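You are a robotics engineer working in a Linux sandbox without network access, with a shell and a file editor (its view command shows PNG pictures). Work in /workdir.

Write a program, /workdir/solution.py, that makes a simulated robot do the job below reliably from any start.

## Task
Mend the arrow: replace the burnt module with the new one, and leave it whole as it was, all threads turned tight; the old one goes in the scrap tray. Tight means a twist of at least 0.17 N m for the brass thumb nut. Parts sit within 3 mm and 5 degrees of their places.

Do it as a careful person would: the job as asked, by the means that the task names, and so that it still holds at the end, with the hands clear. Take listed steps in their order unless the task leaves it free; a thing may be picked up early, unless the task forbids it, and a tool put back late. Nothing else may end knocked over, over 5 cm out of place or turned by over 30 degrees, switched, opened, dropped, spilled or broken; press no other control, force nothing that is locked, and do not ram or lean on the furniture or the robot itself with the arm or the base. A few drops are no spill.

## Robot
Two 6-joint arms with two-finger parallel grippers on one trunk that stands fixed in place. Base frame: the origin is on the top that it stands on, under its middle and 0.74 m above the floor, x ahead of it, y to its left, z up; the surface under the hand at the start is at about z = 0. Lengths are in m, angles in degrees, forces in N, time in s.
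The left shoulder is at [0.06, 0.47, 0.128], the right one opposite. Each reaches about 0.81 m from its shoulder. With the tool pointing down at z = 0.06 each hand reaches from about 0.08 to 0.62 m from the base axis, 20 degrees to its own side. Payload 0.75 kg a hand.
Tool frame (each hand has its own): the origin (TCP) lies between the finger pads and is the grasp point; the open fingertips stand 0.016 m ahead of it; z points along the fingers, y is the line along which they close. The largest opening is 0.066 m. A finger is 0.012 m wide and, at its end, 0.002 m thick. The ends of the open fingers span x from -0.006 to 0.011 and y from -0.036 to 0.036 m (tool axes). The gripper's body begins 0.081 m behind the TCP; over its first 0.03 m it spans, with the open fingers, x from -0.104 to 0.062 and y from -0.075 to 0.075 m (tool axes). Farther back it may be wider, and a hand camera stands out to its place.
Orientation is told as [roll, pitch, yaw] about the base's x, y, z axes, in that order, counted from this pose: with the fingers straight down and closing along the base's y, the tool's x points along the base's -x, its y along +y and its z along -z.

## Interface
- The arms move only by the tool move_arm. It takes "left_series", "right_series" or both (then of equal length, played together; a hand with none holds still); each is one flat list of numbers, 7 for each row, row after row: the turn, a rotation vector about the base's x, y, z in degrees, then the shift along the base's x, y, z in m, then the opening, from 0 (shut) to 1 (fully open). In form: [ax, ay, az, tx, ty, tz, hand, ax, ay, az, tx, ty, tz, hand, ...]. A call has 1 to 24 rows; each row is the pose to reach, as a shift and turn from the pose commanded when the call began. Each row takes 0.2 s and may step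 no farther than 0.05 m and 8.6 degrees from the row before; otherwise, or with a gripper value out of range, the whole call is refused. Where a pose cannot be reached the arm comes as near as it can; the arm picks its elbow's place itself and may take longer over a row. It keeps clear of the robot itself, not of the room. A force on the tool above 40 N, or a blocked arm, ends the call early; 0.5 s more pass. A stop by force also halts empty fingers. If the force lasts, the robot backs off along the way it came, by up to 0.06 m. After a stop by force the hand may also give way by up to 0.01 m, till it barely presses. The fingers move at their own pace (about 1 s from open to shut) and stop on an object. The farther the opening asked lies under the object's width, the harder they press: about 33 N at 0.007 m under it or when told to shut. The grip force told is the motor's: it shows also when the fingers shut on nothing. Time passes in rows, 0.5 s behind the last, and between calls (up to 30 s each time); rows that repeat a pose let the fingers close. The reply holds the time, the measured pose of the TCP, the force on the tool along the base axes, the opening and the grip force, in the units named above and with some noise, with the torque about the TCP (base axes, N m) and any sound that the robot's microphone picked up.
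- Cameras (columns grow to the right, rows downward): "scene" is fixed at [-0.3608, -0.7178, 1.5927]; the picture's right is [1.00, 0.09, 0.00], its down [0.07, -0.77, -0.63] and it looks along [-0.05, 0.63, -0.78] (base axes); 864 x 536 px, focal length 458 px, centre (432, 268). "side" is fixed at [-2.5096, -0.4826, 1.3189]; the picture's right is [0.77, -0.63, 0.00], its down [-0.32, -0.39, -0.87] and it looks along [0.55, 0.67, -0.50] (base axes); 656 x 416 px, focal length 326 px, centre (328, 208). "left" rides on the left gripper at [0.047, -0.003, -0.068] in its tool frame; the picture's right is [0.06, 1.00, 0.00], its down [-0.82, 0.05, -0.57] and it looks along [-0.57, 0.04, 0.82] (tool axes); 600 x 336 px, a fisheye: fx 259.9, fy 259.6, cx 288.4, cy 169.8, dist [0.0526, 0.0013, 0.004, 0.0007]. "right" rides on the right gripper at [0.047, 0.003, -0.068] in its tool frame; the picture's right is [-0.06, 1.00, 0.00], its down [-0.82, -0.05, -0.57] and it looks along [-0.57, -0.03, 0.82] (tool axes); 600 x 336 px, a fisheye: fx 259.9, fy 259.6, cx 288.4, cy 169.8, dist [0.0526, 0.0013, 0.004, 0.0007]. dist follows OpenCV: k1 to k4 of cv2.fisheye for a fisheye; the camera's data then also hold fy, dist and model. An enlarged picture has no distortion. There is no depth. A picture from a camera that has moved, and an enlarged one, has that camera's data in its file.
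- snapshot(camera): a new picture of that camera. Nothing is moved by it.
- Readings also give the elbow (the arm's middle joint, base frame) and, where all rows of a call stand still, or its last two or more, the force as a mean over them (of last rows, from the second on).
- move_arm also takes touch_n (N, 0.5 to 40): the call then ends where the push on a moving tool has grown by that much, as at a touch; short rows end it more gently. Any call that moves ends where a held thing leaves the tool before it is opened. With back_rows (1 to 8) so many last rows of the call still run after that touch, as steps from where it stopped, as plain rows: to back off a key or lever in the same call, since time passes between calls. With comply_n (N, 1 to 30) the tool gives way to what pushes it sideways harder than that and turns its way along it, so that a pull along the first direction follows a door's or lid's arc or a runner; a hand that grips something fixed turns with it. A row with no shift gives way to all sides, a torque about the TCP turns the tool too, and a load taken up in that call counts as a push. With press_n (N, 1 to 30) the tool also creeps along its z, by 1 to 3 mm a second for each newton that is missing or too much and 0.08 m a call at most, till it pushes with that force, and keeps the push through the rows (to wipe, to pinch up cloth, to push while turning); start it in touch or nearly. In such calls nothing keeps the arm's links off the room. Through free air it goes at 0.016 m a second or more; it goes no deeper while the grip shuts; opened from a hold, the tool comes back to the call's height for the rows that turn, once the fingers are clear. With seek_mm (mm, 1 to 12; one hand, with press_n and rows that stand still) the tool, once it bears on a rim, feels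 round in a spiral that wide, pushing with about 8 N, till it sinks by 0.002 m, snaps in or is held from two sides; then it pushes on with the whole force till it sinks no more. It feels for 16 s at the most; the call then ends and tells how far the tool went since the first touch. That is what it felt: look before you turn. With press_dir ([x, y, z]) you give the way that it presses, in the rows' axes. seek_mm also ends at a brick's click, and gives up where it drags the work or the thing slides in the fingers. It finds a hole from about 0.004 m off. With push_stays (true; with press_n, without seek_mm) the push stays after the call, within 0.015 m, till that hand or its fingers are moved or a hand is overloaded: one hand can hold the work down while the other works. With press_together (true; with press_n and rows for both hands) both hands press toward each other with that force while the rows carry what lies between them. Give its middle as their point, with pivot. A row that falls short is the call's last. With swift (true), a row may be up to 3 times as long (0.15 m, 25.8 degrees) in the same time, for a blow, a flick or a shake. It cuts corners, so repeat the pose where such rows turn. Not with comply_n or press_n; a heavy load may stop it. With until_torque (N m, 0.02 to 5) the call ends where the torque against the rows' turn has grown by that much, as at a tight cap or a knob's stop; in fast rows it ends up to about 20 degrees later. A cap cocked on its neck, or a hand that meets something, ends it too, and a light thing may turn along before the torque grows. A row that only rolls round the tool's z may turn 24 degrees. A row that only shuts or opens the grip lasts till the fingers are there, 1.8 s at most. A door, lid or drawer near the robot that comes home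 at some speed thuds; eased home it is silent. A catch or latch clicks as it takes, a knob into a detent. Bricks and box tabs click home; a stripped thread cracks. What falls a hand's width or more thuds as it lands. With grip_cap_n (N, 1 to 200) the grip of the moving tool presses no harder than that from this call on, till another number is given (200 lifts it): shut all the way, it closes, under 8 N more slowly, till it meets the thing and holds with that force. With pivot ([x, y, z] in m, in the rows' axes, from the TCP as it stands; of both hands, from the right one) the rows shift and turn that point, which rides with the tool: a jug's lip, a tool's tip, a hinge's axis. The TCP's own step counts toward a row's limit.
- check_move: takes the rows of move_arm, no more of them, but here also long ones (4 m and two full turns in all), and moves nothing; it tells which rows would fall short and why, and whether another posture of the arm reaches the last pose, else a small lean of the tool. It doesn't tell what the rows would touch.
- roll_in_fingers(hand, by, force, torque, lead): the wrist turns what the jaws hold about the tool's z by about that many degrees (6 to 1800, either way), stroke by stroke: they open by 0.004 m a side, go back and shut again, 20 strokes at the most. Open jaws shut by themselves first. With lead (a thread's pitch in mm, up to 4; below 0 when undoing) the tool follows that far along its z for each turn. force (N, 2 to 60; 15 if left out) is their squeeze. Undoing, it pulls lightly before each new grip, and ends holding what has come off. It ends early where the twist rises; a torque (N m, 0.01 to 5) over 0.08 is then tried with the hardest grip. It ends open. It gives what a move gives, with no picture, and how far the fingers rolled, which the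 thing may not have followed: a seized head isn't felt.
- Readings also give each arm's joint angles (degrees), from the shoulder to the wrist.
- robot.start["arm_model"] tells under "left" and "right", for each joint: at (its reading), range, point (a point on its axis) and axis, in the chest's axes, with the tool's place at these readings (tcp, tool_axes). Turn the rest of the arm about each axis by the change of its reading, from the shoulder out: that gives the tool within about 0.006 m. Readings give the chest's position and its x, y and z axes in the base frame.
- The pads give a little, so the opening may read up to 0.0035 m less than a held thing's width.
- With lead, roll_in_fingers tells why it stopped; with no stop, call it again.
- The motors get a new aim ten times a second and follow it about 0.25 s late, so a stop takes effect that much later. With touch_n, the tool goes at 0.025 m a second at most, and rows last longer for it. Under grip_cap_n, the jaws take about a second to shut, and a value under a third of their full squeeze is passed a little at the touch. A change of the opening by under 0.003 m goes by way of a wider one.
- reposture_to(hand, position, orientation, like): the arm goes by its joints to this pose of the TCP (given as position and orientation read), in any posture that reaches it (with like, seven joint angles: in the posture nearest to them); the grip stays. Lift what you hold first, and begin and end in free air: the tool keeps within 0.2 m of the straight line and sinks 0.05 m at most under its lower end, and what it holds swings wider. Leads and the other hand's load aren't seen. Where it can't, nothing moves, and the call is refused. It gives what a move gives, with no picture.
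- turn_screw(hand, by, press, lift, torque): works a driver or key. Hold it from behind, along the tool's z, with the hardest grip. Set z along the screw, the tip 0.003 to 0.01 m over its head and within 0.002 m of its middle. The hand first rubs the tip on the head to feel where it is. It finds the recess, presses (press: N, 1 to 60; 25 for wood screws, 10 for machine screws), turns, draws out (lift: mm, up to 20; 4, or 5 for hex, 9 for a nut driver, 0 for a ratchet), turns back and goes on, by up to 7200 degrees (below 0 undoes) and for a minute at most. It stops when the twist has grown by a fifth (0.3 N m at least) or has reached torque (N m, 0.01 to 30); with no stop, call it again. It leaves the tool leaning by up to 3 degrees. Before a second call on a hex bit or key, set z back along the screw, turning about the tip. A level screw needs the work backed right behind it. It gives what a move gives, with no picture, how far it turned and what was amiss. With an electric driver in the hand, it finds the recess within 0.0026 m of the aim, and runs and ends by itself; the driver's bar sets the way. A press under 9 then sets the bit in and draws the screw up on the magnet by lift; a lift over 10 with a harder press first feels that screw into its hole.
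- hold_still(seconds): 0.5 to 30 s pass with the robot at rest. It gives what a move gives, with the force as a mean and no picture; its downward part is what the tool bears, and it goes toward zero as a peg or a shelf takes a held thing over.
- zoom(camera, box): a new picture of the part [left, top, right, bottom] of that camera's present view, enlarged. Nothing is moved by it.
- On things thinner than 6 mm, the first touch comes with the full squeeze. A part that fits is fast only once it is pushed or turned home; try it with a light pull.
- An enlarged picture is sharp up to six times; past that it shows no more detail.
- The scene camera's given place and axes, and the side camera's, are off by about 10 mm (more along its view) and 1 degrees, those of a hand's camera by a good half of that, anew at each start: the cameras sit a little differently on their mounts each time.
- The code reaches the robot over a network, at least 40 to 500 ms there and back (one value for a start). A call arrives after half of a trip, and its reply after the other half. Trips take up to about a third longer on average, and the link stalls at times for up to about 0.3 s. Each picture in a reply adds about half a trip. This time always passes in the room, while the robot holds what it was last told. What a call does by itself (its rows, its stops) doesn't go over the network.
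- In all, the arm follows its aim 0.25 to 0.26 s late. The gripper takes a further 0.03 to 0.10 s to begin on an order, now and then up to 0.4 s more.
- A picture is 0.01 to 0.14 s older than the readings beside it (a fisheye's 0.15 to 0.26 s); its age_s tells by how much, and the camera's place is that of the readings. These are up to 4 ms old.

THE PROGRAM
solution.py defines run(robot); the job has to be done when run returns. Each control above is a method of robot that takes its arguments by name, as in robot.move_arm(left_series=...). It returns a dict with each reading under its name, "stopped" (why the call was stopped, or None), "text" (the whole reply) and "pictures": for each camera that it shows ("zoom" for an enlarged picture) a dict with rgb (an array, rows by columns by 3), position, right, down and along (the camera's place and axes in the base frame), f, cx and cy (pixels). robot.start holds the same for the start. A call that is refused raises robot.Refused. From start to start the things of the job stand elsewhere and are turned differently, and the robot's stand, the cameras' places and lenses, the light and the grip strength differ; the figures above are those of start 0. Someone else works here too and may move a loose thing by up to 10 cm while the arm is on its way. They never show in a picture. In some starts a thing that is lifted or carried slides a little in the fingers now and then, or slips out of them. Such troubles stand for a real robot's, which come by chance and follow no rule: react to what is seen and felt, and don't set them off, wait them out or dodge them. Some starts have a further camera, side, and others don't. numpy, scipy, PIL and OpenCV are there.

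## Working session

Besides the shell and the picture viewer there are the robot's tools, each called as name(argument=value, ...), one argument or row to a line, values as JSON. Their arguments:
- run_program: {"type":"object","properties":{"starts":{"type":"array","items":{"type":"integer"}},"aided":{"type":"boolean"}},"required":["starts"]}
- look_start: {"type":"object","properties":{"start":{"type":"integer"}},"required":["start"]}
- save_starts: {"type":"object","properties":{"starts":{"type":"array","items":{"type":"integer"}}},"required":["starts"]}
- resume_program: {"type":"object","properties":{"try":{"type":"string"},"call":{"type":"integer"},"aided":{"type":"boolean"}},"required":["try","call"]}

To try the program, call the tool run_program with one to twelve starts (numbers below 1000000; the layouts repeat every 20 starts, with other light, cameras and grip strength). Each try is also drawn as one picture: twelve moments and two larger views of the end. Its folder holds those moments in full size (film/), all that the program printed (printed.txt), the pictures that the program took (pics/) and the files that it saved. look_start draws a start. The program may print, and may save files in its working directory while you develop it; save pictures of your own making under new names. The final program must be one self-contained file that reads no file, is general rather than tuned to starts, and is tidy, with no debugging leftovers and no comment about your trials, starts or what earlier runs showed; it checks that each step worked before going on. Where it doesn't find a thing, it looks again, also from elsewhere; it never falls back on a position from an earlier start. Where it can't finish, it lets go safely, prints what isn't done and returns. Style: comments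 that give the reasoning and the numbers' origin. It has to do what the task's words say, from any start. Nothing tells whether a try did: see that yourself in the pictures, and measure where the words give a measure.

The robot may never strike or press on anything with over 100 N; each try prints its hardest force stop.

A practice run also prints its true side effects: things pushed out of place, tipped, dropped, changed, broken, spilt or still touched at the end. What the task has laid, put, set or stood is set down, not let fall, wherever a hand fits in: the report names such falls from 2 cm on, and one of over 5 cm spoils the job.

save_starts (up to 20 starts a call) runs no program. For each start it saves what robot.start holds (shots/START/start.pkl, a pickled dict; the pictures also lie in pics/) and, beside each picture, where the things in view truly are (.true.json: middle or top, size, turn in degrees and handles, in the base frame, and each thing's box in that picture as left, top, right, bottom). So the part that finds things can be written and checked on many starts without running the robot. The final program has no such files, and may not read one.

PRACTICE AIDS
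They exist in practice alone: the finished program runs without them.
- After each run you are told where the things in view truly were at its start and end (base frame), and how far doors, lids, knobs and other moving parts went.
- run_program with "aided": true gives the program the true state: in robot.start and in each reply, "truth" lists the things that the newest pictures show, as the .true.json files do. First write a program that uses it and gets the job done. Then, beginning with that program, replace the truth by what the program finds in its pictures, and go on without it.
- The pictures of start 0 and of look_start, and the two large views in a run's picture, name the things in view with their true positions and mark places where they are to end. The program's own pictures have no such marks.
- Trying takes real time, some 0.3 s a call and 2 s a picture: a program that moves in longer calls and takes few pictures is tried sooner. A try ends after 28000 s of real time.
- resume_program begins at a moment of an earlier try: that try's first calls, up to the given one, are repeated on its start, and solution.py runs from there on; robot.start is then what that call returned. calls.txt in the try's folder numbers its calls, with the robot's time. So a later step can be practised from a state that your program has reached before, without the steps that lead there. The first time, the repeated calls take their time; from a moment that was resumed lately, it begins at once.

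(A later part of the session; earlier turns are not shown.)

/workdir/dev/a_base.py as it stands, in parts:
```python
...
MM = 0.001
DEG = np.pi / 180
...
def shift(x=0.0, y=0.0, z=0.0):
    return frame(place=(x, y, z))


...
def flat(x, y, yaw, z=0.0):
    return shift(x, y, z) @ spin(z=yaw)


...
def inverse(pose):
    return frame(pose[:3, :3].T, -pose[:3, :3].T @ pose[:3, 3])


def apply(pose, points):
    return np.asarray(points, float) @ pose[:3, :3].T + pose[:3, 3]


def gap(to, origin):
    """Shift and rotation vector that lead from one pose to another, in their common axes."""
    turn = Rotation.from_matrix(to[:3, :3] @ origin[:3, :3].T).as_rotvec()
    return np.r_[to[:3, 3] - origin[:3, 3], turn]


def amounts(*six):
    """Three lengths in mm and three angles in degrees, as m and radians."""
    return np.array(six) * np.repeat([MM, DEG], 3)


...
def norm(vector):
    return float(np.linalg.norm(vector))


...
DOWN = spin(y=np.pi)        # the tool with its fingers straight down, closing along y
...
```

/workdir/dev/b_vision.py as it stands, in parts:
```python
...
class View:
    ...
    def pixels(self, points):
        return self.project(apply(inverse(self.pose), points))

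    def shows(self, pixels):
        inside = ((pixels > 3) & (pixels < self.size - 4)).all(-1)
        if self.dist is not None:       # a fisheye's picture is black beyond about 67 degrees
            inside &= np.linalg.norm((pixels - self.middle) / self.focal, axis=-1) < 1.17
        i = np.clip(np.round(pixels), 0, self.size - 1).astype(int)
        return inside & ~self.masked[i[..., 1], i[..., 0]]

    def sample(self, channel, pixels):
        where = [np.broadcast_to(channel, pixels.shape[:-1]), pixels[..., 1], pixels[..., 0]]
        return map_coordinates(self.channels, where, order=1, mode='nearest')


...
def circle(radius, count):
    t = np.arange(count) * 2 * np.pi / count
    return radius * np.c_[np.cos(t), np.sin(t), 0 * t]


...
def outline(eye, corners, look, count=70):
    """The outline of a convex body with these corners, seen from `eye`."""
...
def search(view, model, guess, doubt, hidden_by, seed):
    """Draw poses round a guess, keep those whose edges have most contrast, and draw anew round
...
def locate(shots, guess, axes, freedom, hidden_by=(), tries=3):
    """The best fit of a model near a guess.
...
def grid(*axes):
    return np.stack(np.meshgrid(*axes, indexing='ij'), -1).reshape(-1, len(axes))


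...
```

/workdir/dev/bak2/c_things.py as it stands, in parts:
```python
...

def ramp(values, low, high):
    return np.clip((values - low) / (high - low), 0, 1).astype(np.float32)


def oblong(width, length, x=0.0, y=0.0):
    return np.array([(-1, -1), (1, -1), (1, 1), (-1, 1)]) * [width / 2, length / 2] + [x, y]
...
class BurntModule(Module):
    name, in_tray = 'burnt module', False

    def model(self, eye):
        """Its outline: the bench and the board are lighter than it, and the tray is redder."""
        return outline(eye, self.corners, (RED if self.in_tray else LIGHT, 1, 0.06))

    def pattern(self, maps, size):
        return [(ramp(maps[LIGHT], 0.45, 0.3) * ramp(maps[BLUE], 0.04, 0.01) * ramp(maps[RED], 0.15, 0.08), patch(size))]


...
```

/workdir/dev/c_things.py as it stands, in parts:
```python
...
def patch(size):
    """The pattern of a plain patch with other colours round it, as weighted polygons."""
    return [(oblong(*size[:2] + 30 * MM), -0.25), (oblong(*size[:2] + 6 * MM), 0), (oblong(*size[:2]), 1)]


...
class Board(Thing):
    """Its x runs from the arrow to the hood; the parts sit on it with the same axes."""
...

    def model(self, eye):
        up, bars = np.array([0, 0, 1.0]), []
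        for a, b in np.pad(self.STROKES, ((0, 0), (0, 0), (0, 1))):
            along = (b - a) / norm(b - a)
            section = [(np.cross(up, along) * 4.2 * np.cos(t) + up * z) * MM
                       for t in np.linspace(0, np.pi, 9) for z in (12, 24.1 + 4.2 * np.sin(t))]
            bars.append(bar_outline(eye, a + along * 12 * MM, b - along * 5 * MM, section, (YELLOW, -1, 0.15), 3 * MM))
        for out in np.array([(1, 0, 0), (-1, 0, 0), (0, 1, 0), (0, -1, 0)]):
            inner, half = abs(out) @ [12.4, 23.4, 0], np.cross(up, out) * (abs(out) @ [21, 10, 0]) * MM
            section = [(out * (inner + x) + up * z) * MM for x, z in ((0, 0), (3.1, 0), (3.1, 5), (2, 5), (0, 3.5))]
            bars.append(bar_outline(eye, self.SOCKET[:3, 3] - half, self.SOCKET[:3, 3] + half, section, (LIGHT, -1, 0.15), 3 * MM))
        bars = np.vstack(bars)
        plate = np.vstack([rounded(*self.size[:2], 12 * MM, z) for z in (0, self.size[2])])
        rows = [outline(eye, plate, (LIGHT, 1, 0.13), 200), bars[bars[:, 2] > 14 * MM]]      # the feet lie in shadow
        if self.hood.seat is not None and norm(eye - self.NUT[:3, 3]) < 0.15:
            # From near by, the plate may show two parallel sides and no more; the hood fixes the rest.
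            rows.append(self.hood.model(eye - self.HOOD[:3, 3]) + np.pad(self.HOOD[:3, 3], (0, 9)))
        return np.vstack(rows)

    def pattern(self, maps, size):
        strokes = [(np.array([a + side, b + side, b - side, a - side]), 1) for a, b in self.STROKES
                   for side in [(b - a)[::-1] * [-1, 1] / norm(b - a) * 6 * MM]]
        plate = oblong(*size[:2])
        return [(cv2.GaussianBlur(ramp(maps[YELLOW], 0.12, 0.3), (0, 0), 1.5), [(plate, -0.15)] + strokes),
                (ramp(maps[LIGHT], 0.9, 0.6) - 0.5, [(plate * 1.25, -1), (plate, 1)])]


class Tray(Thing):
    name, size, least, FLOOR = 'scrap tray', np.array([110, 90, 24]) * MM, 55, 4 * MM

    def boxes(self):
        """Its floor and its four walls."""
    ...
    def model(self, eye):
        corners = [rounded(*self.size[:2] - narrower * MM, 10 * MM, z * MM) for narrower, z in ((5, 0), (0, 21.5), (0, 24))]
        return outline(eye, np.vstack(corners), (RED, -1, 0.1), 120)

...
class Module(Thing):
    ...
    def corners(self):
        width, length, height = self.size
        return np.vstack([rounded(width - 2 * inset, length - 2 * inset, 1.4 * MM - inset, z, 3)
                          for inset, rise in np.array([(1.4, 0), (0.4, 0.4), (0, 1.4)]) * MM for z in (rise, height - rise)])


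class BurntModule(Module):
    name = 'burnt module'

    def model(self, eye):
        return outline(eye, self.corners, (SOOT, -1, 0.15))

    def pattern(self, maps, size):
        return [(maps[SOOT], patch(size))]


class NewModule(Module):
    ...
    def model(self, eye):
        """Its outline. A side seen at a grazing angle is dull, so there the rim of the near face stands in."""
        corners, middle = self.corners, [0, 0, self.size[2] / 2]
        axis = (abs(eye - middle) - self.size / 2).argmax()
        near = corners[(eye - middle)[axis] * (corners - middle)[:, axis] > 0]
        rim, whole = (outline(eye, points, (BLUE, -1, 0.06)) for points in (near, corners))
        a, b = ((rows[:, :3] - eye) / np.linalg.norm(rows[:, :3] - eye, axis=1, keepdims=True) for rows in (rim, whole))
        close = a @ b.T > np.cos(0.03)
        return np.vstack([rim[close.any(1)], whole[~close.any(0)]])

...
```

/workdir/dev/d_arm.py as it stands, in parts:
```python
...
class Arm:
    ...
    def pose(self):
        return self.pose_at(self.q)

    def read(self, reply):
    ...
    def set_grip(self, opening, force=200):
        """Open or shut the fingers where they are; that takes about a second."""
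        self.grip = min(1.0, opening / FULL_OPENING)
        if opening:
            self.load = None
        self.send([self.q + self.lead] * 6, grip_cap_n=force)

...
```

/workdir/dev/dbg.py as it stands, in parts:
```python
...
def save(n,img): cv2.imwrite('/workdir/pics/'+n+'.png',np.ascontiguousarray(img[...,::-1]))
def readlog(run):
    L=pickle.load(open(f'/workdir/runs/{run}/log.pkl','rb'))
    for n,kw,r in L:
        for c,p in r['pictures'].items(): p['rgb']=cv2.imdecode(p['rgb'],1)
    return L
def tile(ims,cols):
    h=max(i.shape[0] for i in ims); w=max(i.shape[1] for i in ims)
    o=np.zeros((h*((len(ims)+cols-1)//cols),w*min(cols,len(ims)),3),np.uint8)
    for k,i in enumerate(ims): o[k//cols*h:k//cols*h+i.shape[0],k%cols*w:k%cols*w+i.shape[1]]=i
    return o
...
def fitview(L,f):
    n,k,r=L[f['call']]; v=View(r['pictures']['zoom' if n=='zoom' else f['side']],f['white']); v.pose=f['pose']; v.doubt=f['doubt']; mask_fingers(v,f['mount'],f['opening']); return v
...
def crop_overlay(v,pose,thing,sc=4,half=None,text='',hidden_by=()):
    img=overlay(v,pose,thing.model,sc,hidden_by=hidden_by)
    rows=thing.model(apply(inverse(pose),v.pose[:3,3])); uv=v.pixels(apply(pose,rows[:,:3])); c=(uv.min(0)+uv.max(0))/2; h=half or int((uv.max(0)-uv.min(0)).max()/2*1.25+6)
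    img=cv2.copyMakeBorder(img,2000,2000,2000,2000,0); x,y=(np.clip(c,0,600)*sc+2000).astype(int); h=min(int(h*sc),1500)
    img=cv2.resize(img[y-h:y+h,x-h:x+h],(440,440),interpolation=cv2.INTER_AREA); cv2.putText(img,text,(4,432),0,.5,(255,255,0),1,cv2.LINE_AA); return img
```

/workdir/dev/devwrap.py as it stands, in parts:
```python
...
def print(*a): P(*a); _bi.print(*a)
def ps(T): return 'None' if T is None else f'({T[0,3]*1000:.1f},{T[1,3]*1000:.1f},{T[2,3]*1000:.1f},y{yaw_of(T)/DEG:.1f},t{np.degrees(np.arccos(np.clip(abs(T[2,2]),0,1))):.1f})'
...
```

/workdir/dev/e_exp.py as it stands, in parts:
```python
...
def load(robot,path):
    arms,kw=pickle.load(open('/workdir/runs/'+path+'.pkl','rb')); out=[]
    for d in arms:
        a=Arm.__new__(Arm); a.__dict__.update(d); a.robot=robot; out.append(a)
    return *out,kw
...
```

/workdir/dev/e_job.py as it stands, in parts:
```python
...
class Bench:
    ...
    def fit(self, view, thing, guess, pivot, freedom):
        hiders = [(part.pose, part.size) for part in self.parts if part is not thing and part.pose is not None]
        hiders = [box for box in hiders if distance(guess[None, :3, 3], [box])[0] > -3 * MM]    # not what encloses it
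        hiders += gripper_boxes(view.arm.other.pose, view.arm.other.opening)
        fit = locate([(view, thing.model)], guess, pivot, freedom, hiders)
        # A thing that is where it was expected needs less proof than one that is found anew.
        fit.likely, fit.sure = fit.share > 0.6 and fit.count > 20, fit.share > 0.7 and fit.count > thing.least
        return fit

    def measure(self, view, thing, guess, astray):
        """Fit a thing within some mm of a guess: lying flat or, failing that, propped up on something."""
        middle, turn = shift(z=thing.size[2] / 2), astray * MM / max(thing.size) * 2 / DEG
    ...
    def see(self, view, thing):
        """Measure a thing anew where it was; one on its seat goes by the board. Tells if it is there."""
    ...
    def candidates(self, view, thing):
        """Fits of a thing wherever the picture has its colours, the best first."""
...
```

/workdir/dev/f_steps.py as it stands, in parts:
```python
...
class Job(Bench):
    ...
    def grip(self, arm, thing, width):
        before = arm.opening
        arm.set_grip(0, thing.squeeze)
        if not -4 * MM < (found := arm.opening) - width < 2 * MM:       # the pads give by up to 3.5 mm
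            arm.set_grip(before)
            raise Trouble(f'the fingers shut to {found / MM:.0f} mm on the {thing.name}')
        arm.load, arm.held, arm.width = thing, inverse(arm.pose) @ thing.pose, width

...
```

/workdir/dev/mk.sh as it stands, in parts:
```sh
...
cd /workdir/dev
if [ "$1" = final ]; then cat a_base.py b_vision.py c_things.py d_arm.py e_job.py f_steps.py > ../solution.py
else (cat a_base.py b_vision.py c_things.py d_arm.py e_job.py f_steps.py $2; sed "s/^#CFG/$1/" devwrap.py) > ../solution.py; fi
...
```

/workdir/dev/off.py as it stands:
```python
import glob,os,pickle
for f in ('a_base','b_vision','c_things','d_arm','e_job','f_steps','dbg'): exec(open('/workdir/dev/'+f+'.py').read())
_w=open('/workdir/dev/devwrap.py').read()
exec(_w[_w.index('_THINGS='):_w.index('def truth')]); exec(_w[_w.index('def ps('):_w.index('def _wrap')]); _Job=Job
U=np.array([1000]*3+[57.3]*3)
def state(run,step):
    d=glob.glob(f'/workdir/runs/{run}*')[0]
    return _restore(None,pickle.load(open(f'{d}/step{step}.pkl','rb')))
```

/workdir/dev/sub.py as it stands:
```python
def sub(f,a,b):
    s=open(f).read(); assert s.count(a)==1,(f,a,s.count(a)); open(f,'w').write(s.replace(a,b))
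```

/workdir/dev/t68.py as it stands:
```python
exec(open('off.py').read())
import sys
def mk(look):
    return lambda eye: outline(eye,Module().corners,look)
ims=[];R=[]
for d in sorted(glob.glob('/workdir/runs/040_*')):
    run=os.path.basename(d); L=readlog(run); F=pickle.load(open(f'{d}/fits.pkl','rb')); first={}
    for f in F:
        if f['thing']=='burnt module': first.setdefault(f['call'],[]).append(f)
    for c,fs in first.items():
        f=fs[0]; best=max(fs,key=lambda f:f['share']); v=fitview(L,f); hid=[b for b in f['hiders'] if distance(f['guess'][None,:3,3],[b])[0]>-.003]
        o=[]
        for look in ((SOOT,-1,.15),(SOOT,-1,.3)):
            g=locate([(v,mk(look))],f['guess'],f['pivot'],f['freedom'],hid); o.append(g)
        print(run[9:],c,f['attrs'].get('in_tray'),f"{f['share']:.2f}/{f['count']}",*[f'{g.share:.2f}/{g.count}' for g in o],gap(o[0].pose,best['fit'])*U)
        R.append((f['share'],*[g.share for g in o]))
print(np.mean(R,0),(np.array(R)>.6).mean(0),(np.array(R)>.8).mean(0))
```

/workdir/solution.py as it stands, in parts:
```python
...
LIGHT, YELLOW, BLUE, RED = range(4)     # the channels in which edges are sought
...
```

View /workdir/pics/a.png

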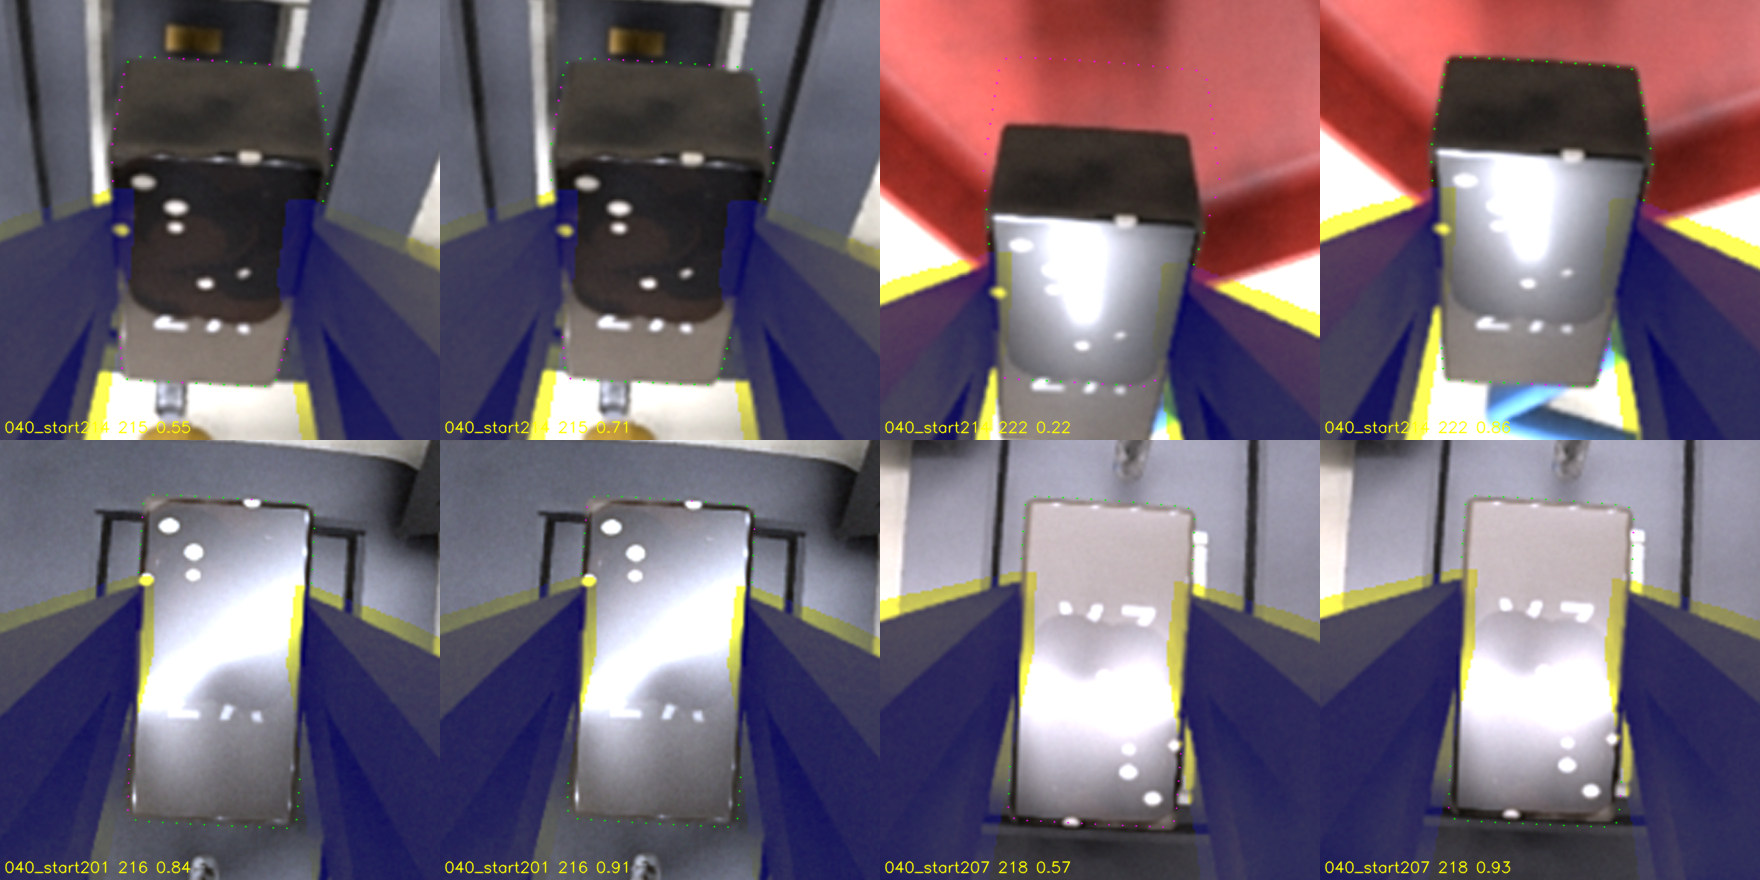

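View /workdir/pics/b.png

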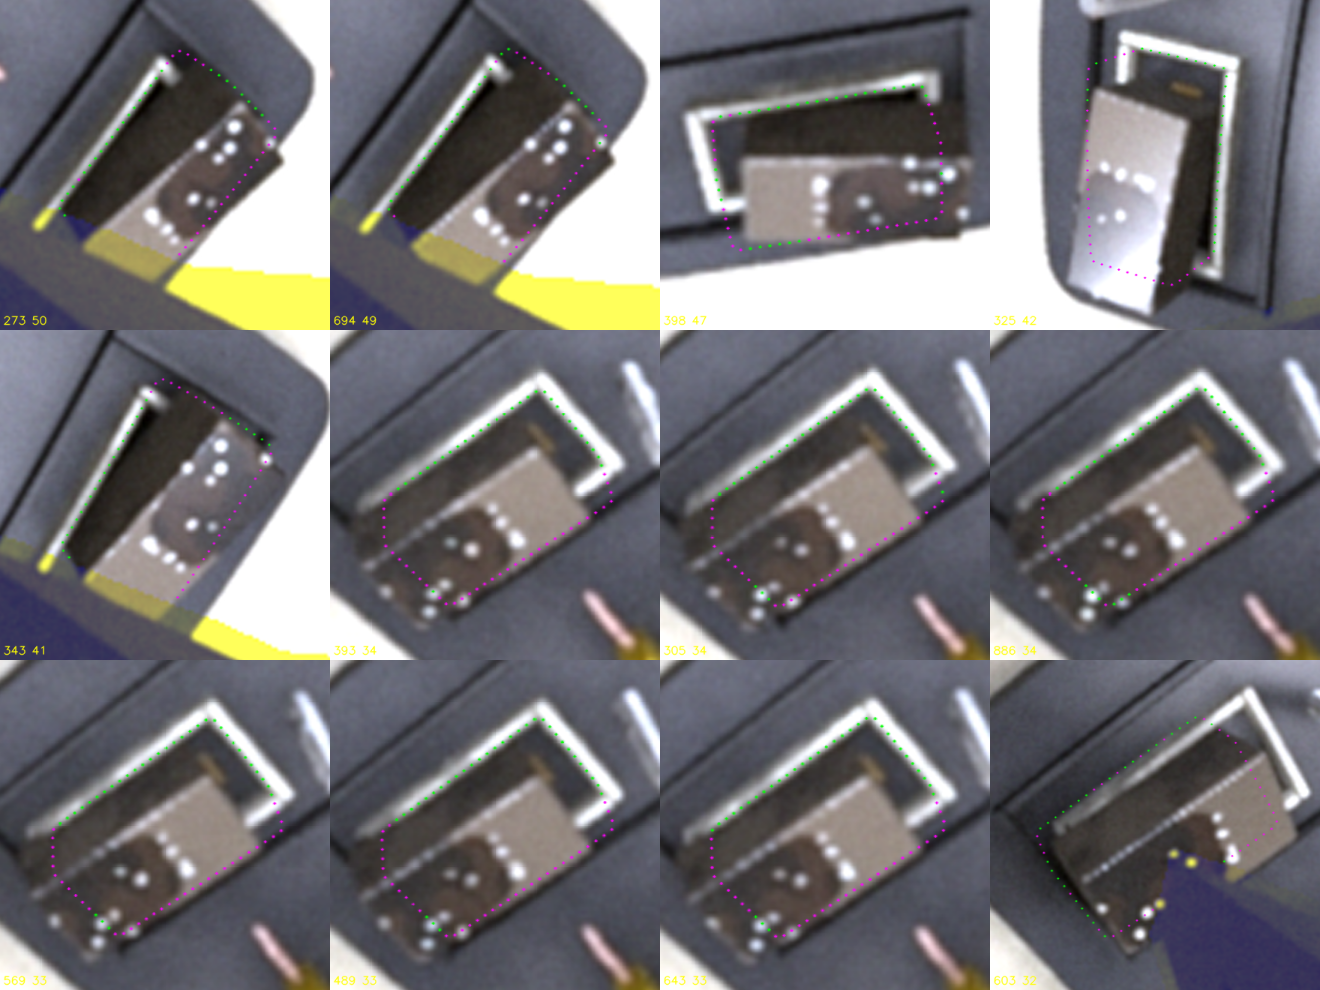

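```bash
cd /workdir/dev; python3 - <<'E'
exec(open('sub.py').read())
sub('c_things.py','''    def model(self, eye):
        return outline(eye, self.corners, (SOOT, -1, 0.15))
''','''    def model(self, eye):
        """Its outline and the rim of its near face. Its far end is lost in its shadow, so that counts less."""
        rim, whole, close = self.outlines(eye, (SOOT, -1, 0.15))
        inner = rim[~close.any(1)]
        inner[:, 9:] = LIGHT, 0, 0.04
        return np.vstack([whole[close.any(0)], whole[~close.any(0)][::3], inner])
''')
sub('c_things.py','''        corners, middle = self.corners, [0, 0, self.size[2] / 2]
        axis = (abs(eye - middle) - self.size / 2).argmax()
        near = corners[(eye - middle)[axis] * (corners - middle)[:, axis] > 0]
        rim, whole = (outline(eye, points, (BLUE, -1, 0.06)) for points in (near, corners))
        a, b = ((rows[:, :3] - eye) / np.linalg.norm(rows[:, :3] - eye, axis=1, keepdims=True) for rows in (rim, whole))
        close = a @ b.T > np.cos(0.03)
''','''        rim, whole, close = self.outlines(eye, (BLUE, -1, 0.06), 0.03)
''')
sub('c_things.py','''for z in (rise, height - rise)])

''','''for z in (rise, height - rise)])

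    def outlines(self, eye, look, angle=0.015):
        """The rim of the face that is turned to the eye, the whole outline, and which of their points lie within that angle."""
        corners, middle = self.corners, [0, 0, self.size[2] / 2]
        axis = (abs(eye - middle) - self.size / 2).argmax()
        near = corners[(eye - middle)[axis] * (corners - middle)[:, axis] > 0]
        rim, whole = (outline(eye, points, look) for points in (near, corners))
        a, b = ((rows[:, :3] - eye) / np.linalg.norm(rows[:, :3] - eye, axis=1, keepdims=True) for rows in (rim, whole))
        return rim, whole, a @ b.T > np.cos(angle)

''')
E
cat > t70.py <<'E'
exec(open('off.py').read())
import types,sys,time
L=readlog('042_start303'); F=pickle.load(open('/workdir/runs/042_start303/fits.pkl','rb'))
j=state('042_start303',2); j.burnt.seat=None
P0=np.array([.2815,.0628,.025]); last={}
for f in F:
    if 255<f['call']<916: last[f['call']]=f
rows=[];seen=[]
for c,f in last.items():
    e=f['pose'][:3,3]-P0; ang=np.degrees(np.arccos(e[2]/norm(e)))
    if norm(e)<.23 and all(norm(e-s)>.015 for s in seen):
        v=fitview(L,f); p=v.pixels(P0+np.array([[0,0,0],[.02,0,0],[-.02,0,0],[0,.02,0],[0,-.02,0]]))
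        if v.shows(p).all(): rows.append((ang,c,norm(e),v)); seen.append(e)
rows.sort(key=lambda r:r[2]); ims=[]
for ang,c,d,v in rows[:15]:
    v.arm=types.SimpleNamespace(other=types.SimpleNamespace(pose=shift(0,-.5,.3)@DOWN,opening=.06))
    fs=j.candidates(v,j.burnt)
    guess=j.board.pose@Board.SOCKET@shift(z=.003)
    g=j.fit(v,j.burnt,guess,guess@shift(z=.01),amounts(5,5,3,12,12,12))
    print(c,round(ang),round(d,2),' | '.join(f'{f.share:.2f}/{f.count} {ps(f.pose@shift(z=.0095))}' for f in fs[:1]),' || ',f'{g.share:.2f}/{g.count} {ps(g.pose@shift(z=.0095))}')
    v.rgb=v.rgb*1.5; ims.append(cv2.resize(crop_overlay(v,g.pose,j.burnt,text=f'{c} {ang:.0f}'),(330,330)))
save('a',tile(ims,5))
E
python3 t70.py
```

```text
915 4 0.09   ||  0.54/38 (281.4,65.8,27.1,y-133.1,t5.0)
907 6 0.1 0.49/35 (286.7,60.6,35.7,y134.3,t90.0)  ||  0.60/42 (283.3,62.8,29.1,y-139.5,t3.1)
361 10 0.14 0.61/34 (390.2,176.4,22.9,y0.4,t0.0)  ||  0.69/48 (281.7,63.2,30.6,y-140.9,t5.0)
541 15 0.14 0.52/38 (297.8,60.1,36.2,y135.9,t90.0)  ||  0.61/43 (282.2,66.4,23.2,y-134.0,t5.1)
259 7 0.14 0.53/39 (289.2,58.4,35.9,y41.0,t89.9)  ||  0.65/34 (279.4,67.0,27.8,y-134.4,t3.7)
279 11 0.15 0.64/47 (285.9,54.1,35.9,y132.2,t90.0)  ||  0.61/46 (280.4,67.0,25.1,y-136.7,t4.4)
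373 11 0.15 0.49/34 (287.5,63.0,36.2,y126.3,t89.9)  ||  0.69/48 (282.9,63.9,29.5,y-139.4,t7.9)
310 11 0.15 0.59/41 (281.1,66.9,23.3,y45.8,t0.0)  ||  0.67/51 (279.9,65.2,25.7,y-140.8,t3.9)
354 10 0.15 0.62/45 (284.1,56.5,36.4,y130.4,t89.9)  ||  0.71/48 (282.0,62.6,28.8,y-139.7,t7.1)
400 16 0.15 0.54/39 (286.7,67.5,26.3,y-16.9,t90.0)  ||  0.60/42 (282.3,63.7,29.0,y-138.8,t4.8)
554 16 0.15 0.48/29 (399.2,191.3,24.1,y-0.5,t0.2)  ||  0.64/49 (281.6,63.0,29.3,y-140.9,t5.5)
275 20 0.15 0.49/37 (278.4,79.6,35.7,y42.3,t90.0)  ||  0.59/44 (281.1,71.8,26.2,y-134.8,t3.5)
433 29 0.15 0.55/37 (284.4,66.0,23.1,y43.2,t0.1)  ||  0.67/44 (284.4,62.8,27.1,y-135.2,t2.3)
261 19 0.15 0.41/30 (395.7,165.4,25.2,y-63.8,t90.0)  ||  0.62/47 (281.6,65.3,24.6,y-139.1,t4.7)
457 18 0.15 0.69/46 (128.9,111.7,14.9,y155.7,t89.6)  ||  0.69/49 (282.6,63.8,26.0,y-134.9,t9.3)
```

View /workdir/pics/a.png

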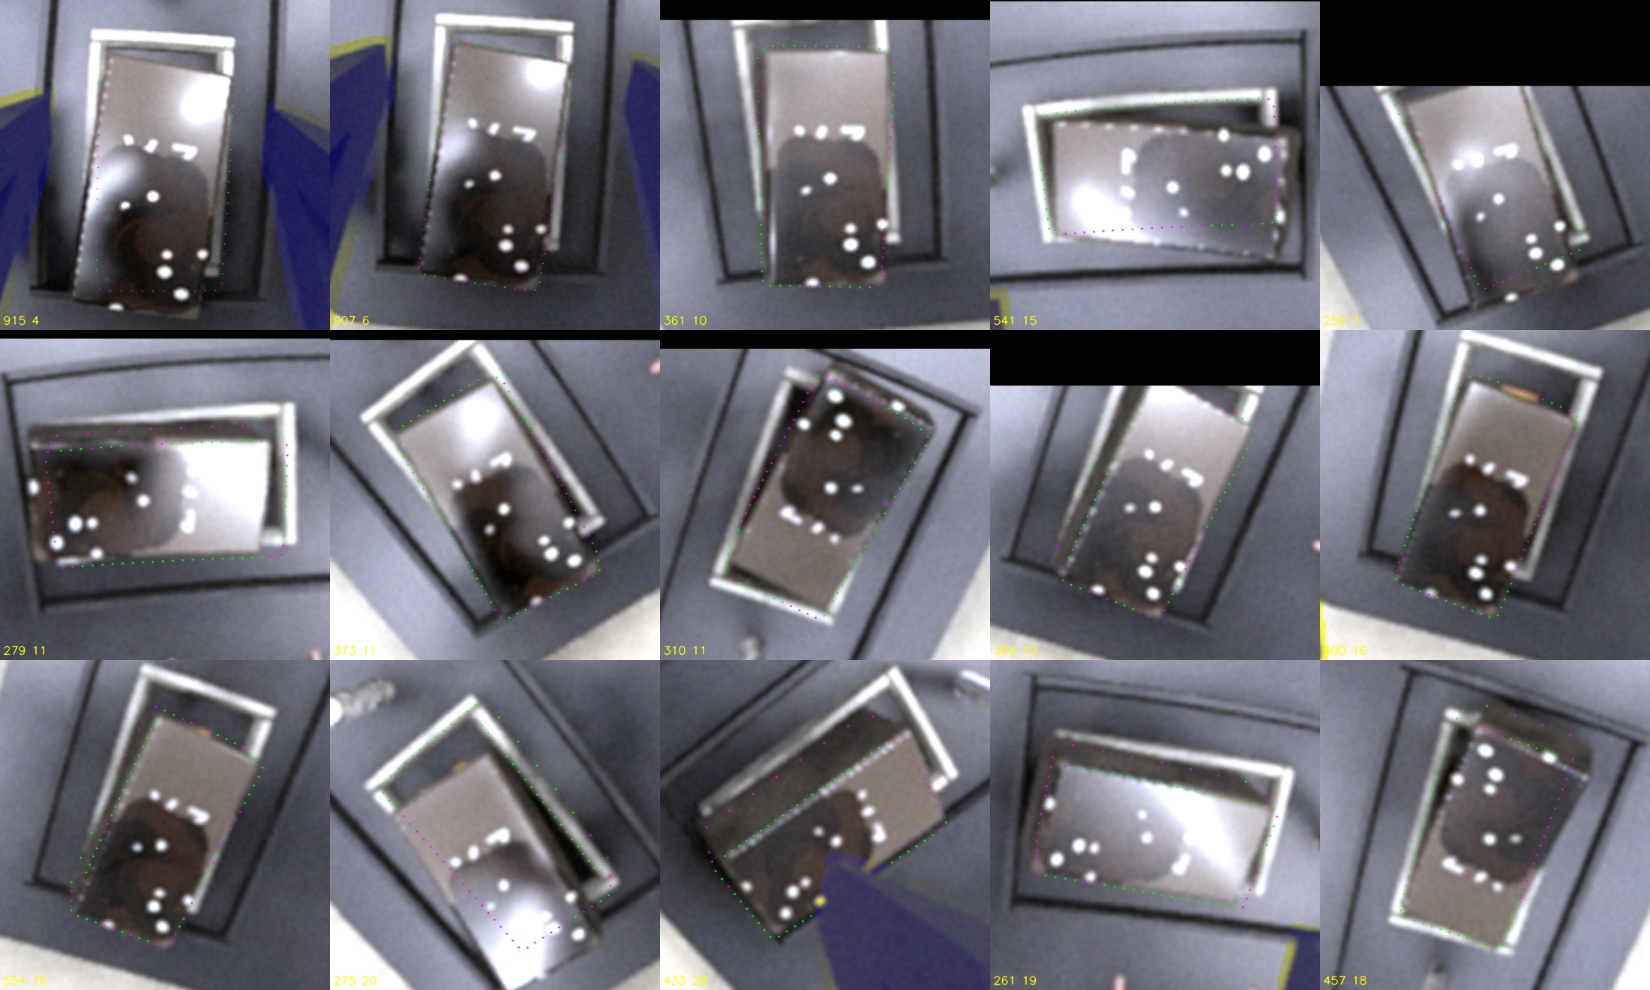

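```bash
cd /workdir/dev; cat > t71.py <<'E'
exec(open('off.py').read())
import types,sys,time,re
ims=[]
for run in ('042_start303','042_start306','042_start309','042_start315','042_start316'):
    L=readlog(run); F=pickle.load(open(f'/workdir/runs/{run}/fits.pkl','rb')); T=open(f'/workdir/runs/{run}/trace.txt').read()
    a=int(re.search(r'\[(\d+)\] CHECKPOINT 3',T).group(1)); b=int(re.search(r'\[(\d+)\] CHECKPOINT 4',T).group(1))
    a0=int(re.search(r'\[(\d+)\] GRIP burnt',T).group(1))+15 if run!='042_start303' else a
    j=state(run,3); P0=apply(j.board.pose@Board.SOCKET,[0,0,0]); seen=[]
    for f in F:
        e=f['pose'][:3,3]-P0
        if a0<f['call']<b-8 and norm(e)<.25 and all(norm(e-s)>.03 for s in seen):
            v=fitview(L,f); p=v.pixels(P0+np.array([[0,0,0],[.02,0,0],[-.02,0,0],[0,.02,0],[0,-.02,0]]))
            if v.shows(p).all():
                seen.append(e); v.arm=types.SimpleNamespace(other=types.SimpleNamespace(pose=shift(0,-.5,.3)@DOWN,opening=.06))
                guess=j.board.pose@Board.SOCKET@shift(z=.003)
                g=j.fit(v,j.burnt,guess,guess@shift(z=.01),amounts(5,5,3,12,12,12))
                print(run,f['call'],round(norm(e),2),f'{g.share:.2f}/{g.count} {ps(inverse(j.board.pose@Board.SOCKET)@g.pose)}')
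                v.rgb=v.rgb*1.5; ims.append(cv2.resize(crop_overlay(v,g.pose,j.burnt,text=f'{f["call"]}'),(330,330)))
save('a',tile(ims[:15],5))
E
python3 t71.py
```

```text
042_start303 983 0.13 0.44/24 (-9.7,6.8,4.0,y0.5,t3.5)
042_start306 432 0.12 0.42/26 (-0.5,3.4,3.0,y0.7,t17.3)
042_start309 287 0.19 0.64/49 (3.5,7.2,0.0,y2.7,t22.7)
042_start309 358 0.13 0.46/28 (9.5,-4.5,3.5,y-0.3,t4.0)
042_start315 364 0.12 0.39/24 (-8.3,4.6,3.8,y0.0,t1.6)
042_start315 372 0.16 0.47/37 (24.6,-1.2,4.9,y-0.6,t24.5)
042_start315 377 0.16 0.58/38 (4.6,0.8,2.4,y1.1,t3.7)
042_start315 386 0.12 0.40/28 (-9.9,6.3,4.1,y0.6,t1.3)
042_start316 292 0.11 0.80/40 (8.7,-1.7,-0.3,y-1.3,t13.7)
042_start316 348 0.12 0.38/26 (-0.4,3.2,1.7,y-0.4,t14.3)
```

View /workdir/pics/a.png

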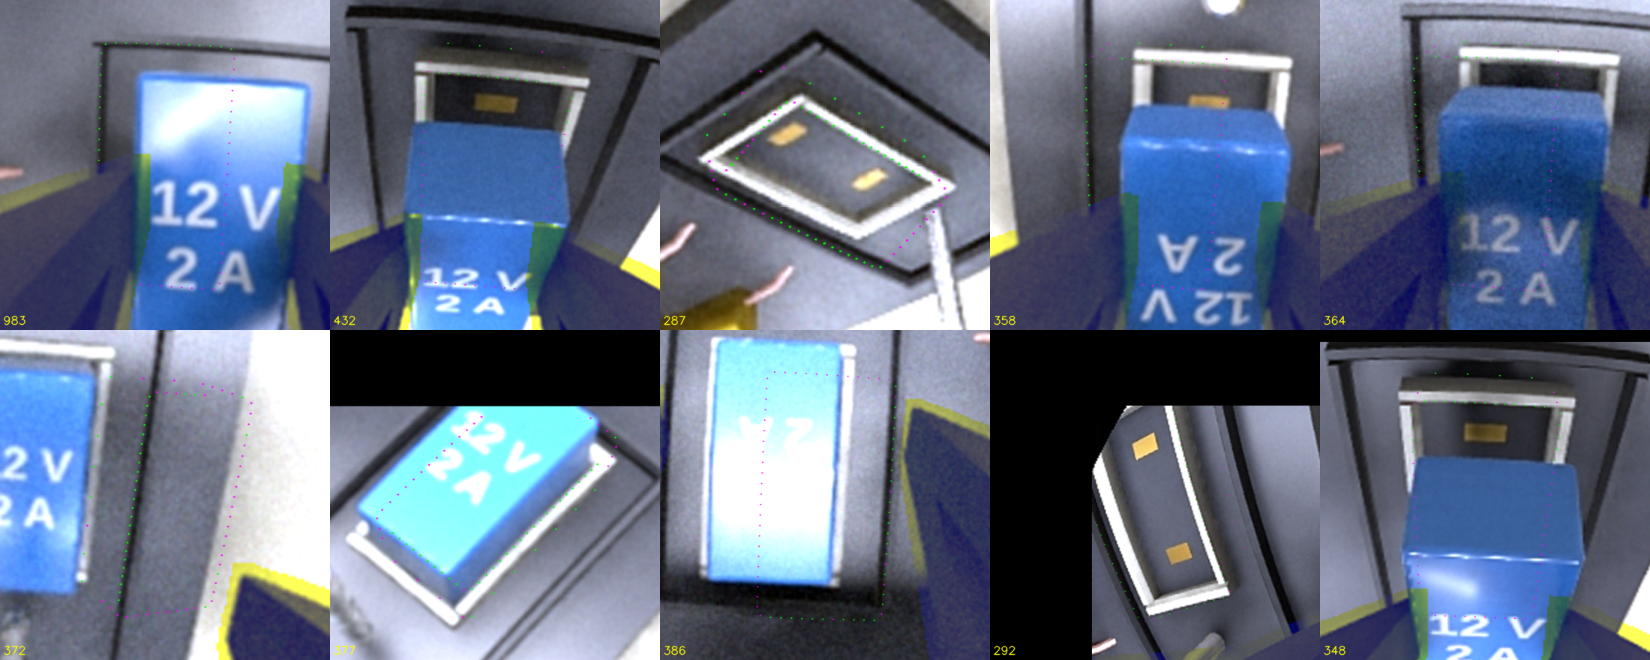

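```bash
cd /workdir/dev; cat > t72.py <<'E'
exec(open('off.py').read())
for run,c in (('042_start309',287),('042_start316',292)):
    L=readlog(run); F=pickle.load(open(f'/workdir/runs/{run}/fits.pkl','rb')); j=state(run,3)
    v=fitview(L,[f for f in F if f['call']==c][0]); b=locate([(v,j.board.model)],j.board.pose,j.board.pose,amounts(2,2,.5,.2,.2,1))
    G=grid(np.arange(-10,10.1,.5)*MM,np.arange(-22,22.1,.5)*MM,[0]); Y=v.sample(YELLOW,v.pixels(apply(b.pose@Board.SOCKET,G)))
    print(b.share,Y.max(),np.median(Y))
    for w in (1,-1):
        m=(Y>Y.max()/2)&(G[:,1]*w>0); print(G[m].min(0)*1000,G[m].max(0)*1000)
E
python3 t72.py
sed -i 's/for look in ((SOOT,-1,.15),(SOOT,-1,.3)):/for model in (mk((SOOT,-1,.15)),BurntModule().model):/; s/\[(v,mk(look))\]/[(v,model)]/; s/gap(o\[0\].pose,best/gap(o[1].pose,best/' t68.py; python3 t68.py
```

```text
0.9872611464968153 0.32623893 -0.050899487
[-3. 13.  0.] [ 4.5 17.   0. ]
[ -3.  -15.5   0. ] [  4. -11.   0.]
0.6031746031746031 0.37932938 -0.061208714
[-4. 12.  0.] [ 4.  15.5  0. ]
[ -3.5 -15.5   0. ] [  3.5 -12.5   0. ]
201 216 False 0.40/18 0.84/38 0.84/38 [-7.71  5.45  0.71  1.43  2.43  0.53]
201 222 False 0.76/34 0.98/46 0.98/46 [-0.08  0.27  0.08  0.44  0.54 -0.16]
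201 228 True 0.97/68 0.93/65 0.93/65 [-0.04  0.07  1.26  0.02  0.   -0.24]
202 226 False 0.46/23 0.72/36 0.79/48 [ 0.57  0.12  0.52  0.15  1.75 -0.85]
202 234 False 1.00/50 1.00/50 0.98/60 [ 0.69 -0.31 -0.66 -0.1  -0.13  0.11]
202 240 True 1.00/70 0.94/66 0.87/61 [ 1.1  -0.58 -0.71  0.15  0.19  0.15]
204 207 False 0.50/26 0.71/37 0.69/43 [-0.64 -0.16 -0.18 -0.18  0.6   0.2 ]
204 213 False 0.92/47 1.00/52 1.00/61 [ 0.63 -0.5  -0.54 -0.21 -0.34  0.11]
204 219 True 1.00/70 0.97/68 0.90/64 [ 1.07 -0.93 -0.75  0.12  0.14 -0.36]
205 220 False 0.46/23 0.80/40 0.77/47 [-0.11 -0.07 -0.02 -0.3  -0.33  0.03]
205 226 False 0.84/42 1.00/49 1.00/61 [ 0.21 -0.43 -0.42 -0.7  -0.06  0.14]
205 232 True 0.99/69 0.83/58 0.90/64 [ 0.18 -1.3  -0.3   0.06  0.1  -0.03]
207 218 False 0.49/21 0.57/25 0.57/25 [-0.72 -0.21 -1.35  0.08  0.68 -0.37]
207 226 False 0.61/27 1.00/44 1.00/44 [-0.41 -0.44 -1.31 -0.38  0.39 -0.05]
207 232 True 1.00/70 0.97/68 0.97/68 [-0.17 -0.05  0.2  -0.02  0.02  0.27]
208 213 False 0.74/34 0.96/43 0.96/43 [ 0.24  0.1   0.57  0.34 -0.33 -0.11]
208 222 False 0.76/35 0.89/40 0.89/40 [-0.41  0.33  0.21  0.78  1.23 -0.05]
208 228 True 1.00/70 0.97/68 0.97/68 [ 0.09  0.08  1.5  -0.02  0.   -0.02]
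210 221 False 0.57/25 0.93/39 0.93/39 [ 0.58  0.14  0.69  0.44 -1.08 -0.04]
210 230 False 0.72/31 0.93/42 0.93/42 [-0.73  0.65 -0.48  2.27  2.58 -0.47]
210 236 True 1.00/70 0.79/55 0.79/55 [ 0.15 -0.09  1.57 -0.03  0.02  0.02]
211 214 False 0.57/30 0.79/41 0.85/53 [-0.23  0.2   0.37 -0.16  2.65 -0.63]
211 222 False 0.96/51 0.94/49 0.98/61 [ 0.48 -0.47 -0.43 -0.44 -0.18  0.35]
211 228 True 1.00/70 1.00/70 0.72/51 [ 0.68 -0.96  0.17  0.06  0.05  0.17]
213 215 False 0.39/17 0.73/32 0.73/32 [ 0.36 -0.05  0.2   0.02 -1.52 -0.1 ]
213 225 False 0.89/39 0.91/40 0.91/40 [-0.44  0.22 -0.06  0.27  0.66  0.06]
213 231 True 0.89/62 0.89/62 0.89/62 [-0.14  0.2   1.37  0.02  0.02 -0.2 ]
214 215 False 0.55/28 0.55/28 0.57/29 [-10.42  -0.94   2.41  -0.06   9.49  -0.02]
214 222 False 0.16/8 0.22/11 0.33/20 [ 0.91  8.82 -1.24 12.21 -1.81 -0.43]
214 228 True 1.00/70 1.00/70 0.78/56 [ 0.2   0.07  0.13  0.1  -0.06 -0.1 ]
217 225 False 0.62/32 0.88/44 0.85/53 [ 1.15  0.43  0.48  0.02 -0.74  0.08]
217 231 False 0.92/48 1.00/52 0.98/61 [-0.59 -0.71 -0.5  -0.35  0.19  0.09]
217 237 True 1.00/70 0.87/61 0.89/62 [-1.43 -1.64 -1.08  0.23 -0.2   0.27]
[0.76 0.86 0.85] [0.7  0.91 0.91] [0.52 0.73 0.7 ]
```

```bash
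cd /workdir/dev; cp /tmp/c_things.old c_things.py; python3 - <<'E'
exec(open('sub.py').read())
sub('c_things.py','''def ramp(values, low, high):
    return np.clip((values - low) / (high - low), 0, 1).astype(np.float32)


''','')
sub('c_things.py','''    name, in_tray = 'burnt module', False

    def model(self, eye):
        """Its outline: the bench and the board are lighter than it, and the tray is redder."""
        return outline(eye, self.corners, (RED if self.in_tray else LIGHT, 1, 0.06))

    def pattern(self, maps, size):
        return [(ramp(maps[LIGHT], 0.45, 0.3) * ramp(maps[BLUE], 0.04, 0.01) * ramp(maps[RED], 0.15, 0.08), patch(size))]
''','''    name = 'burnt module'

    def model(self, eye):
        return outline(eye, self.corners, (SOOT, -1, 0.15))

    def pattern(self, maps, size):
        return [(maps[SOOT], patch(size))]
''')
sub('c_things.py','''                (ramp(maps[LIGHT], 0.9, 0.6) - 0.5, [(plate * 1.25, -1), (plate, 1)])]
''','''                (ramp(maps[LIGHT], 0.9, 0.6) - 0.5, [(plate * 1.25, -1), (plate, 1)])]

    def socket_covered(self, view):
        """If something hides one of the two brass contacts on the socket's floor."""
        spots = apply(self.pose @ self.SOCKET, grid([0], [-14 * MM, 14 * MM], [0])[:, None] + circle(2 * MM, 8))
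        return view.sample(YELLOW, view.pixels(spots)).max(1).min() < 0.12
''')
sub('e_job.py','''fit.share > 0.7 and fit.count > thing.least
''','''fit.share > 0.7 and fit.count > thing.least
        if thing is self.burnt and norm(gap(fit.pose, self.board.pose @ Board.SOCKET)[:3]) < 15 * MM:
            # The socket's shadows look like soot and blur the outline, so there the contacts decide.
            fit.likely = fit.sure = fit.share > 0.4 and fit.count > 20 and self.board.socket_covered(view)
''')
sub('f_steps.py','''            arm.set_grip(before)
''','''            arm.set_grip(before)
            thing.seat = None       # so that it is looked for by its own looks
''')
E
python3 - <<'E'
s=open('/workdir/dev/t70.py').read()
s=s.replace("g=j.fit(v,j.burnt,guess,guess@shift(z=.01),amounts(5,5,3,12,12,12))","j.burnt.pose=flat(.2874,.0358,-158*DEG,.012); ok=j.see(v,j.burnt); g=j.measure(v,j.burnt,j.board.pose@Board.SOCKET@flat(.003,.003,0),3)").replace("f'{f.share:.2f}/{f.count} {ps","f'{f.share:.2f}/{f.count} {f.sure} {ps").replace("fs[:1]","fs[:2]").replace("' || ',","' || ',ok,g.likely,")
open('/workdir/dev/t70.py','w').write(s)
E
python3 t70.py
```

```text
915 4 0.09 0.41/29 False (316.9,141.3,25.4,y14.9,t90.0) | 0.43/21 False (341.2,31.2,9.8,y135.4,t0.1)  ||  False True 0.49/34 (281.7,67.0,23.2,y-134.4,t0.1)
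907 6 0.1 0.41/29 False (286.7,60.6,35.7,y134.1,t90.0)  ||  False True 0.47/33 (281.5,68.4,23.2,y-134.0,t0.1)
361 10 0.14 0.46/32 True (286.1,62.8,22.6,y38.7,t0.0) | 0.46/32 False (284.6,60.1,35.7,y128.3,t90.0)  ||  True True 0.43/30 (280.6,62.8,23.3,y-139.0,t0.1)
541 15 0.14 0.59/41 False (292.0,54.0,36.5,y135.3,t89.9) | 0.51/36 True (286.0,61.8,22.9,y45.3,t0.0)  ||  False True 0.53/37 (281.7,66.0,22.8,y-134.5,t0.1)
259 7 0.14 0.57/40 False (288.9,58.7,36.1,y39.1,t89.9) | 0.47/29 True (286.0,62.7,22.8,y39.4,t0.0)  ||  False False 0.38/24 (283.0,61.4,23.4,y-139.0,t0.1)
279 11 0.15 0.67/47 False (285.9,54.1,35.6,y131.9,t89.9)  ||  False False 0.40/28 (278.4,65.7,23.0,y-136.5,t0.1)
373 11 0.15 0.56/39 False (287.6,62.9,36.0,y126.2,t89.9) | 0.47/33 True (286.1,62.6,22.4,y36.4,t0.1)  ||  False True 0.60/42 (279.3,69.4,23.0,y-133.4,t0.2)
310 11 0.15 0.83/35 True (127.7,115.0,12.1,y-44.0,t0.3) | 0.59/41 True (281.1,66.9,23.3,y45.8,t0.0)  ||  True True 0.59/41 (281.1,66.9,23.2,y-134.2,t0.1)
354 10 0.15 0.61/43 False (283.6,56.2,36.8,y129.8,t89.9) | 0.44/31 False (372.2,195.7,19.5,y92.2,t0.5)  ||  False True 0.42/27 (282.6,60.9,23.7,y-139.1,t0.1)
400 16 0.15 0.50/35 False (276.8,74.4,36.6,y136.6,t90.0) | 0.49/34 True (287.5,66.8,25.2,y60.2,t90.0)  ||  False False 0.37/26 (282.2,62.2,23.3,y-138.3,t0.1)
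554 16 0.15 0.43/30 False (279.1,60.1,25.5,y162.5,t90.0)  ||  False False 0.34/24 (281.0,62.6,23.1,y-136.0,t0.1)
275 20 0.15 0.49/34 False (276.1,76.2,36.1,y44.4,t90.0)  ||  True False 0.40/28 (285.1,67.5,22.2,y-132.4,t0.2)
433 29 0.15 0.42/21 False (287.8,51.8,36.4,y45.2,t90.0)  ||  True True 0.47/31 (277.1,63.6,22.7,y-136.3,t0.1)
261 19 0.15 0.43/30 False (391.4,163.0,21.8,y3.6,t0.1)  ||  True True 0.43/30 (279.8,64.6,23.1,y-136.3,t0.1)
457 18 0.15 0.51/36 True (282.7,64.9,22.7,y46.1,t0.0) | 0.50/35 True (285.9,65.1,24.6,y-24.3,t90.0)  ||  True True 0.51/36 (282.6,65.0,22.5,y-133.8,t0.1)
```

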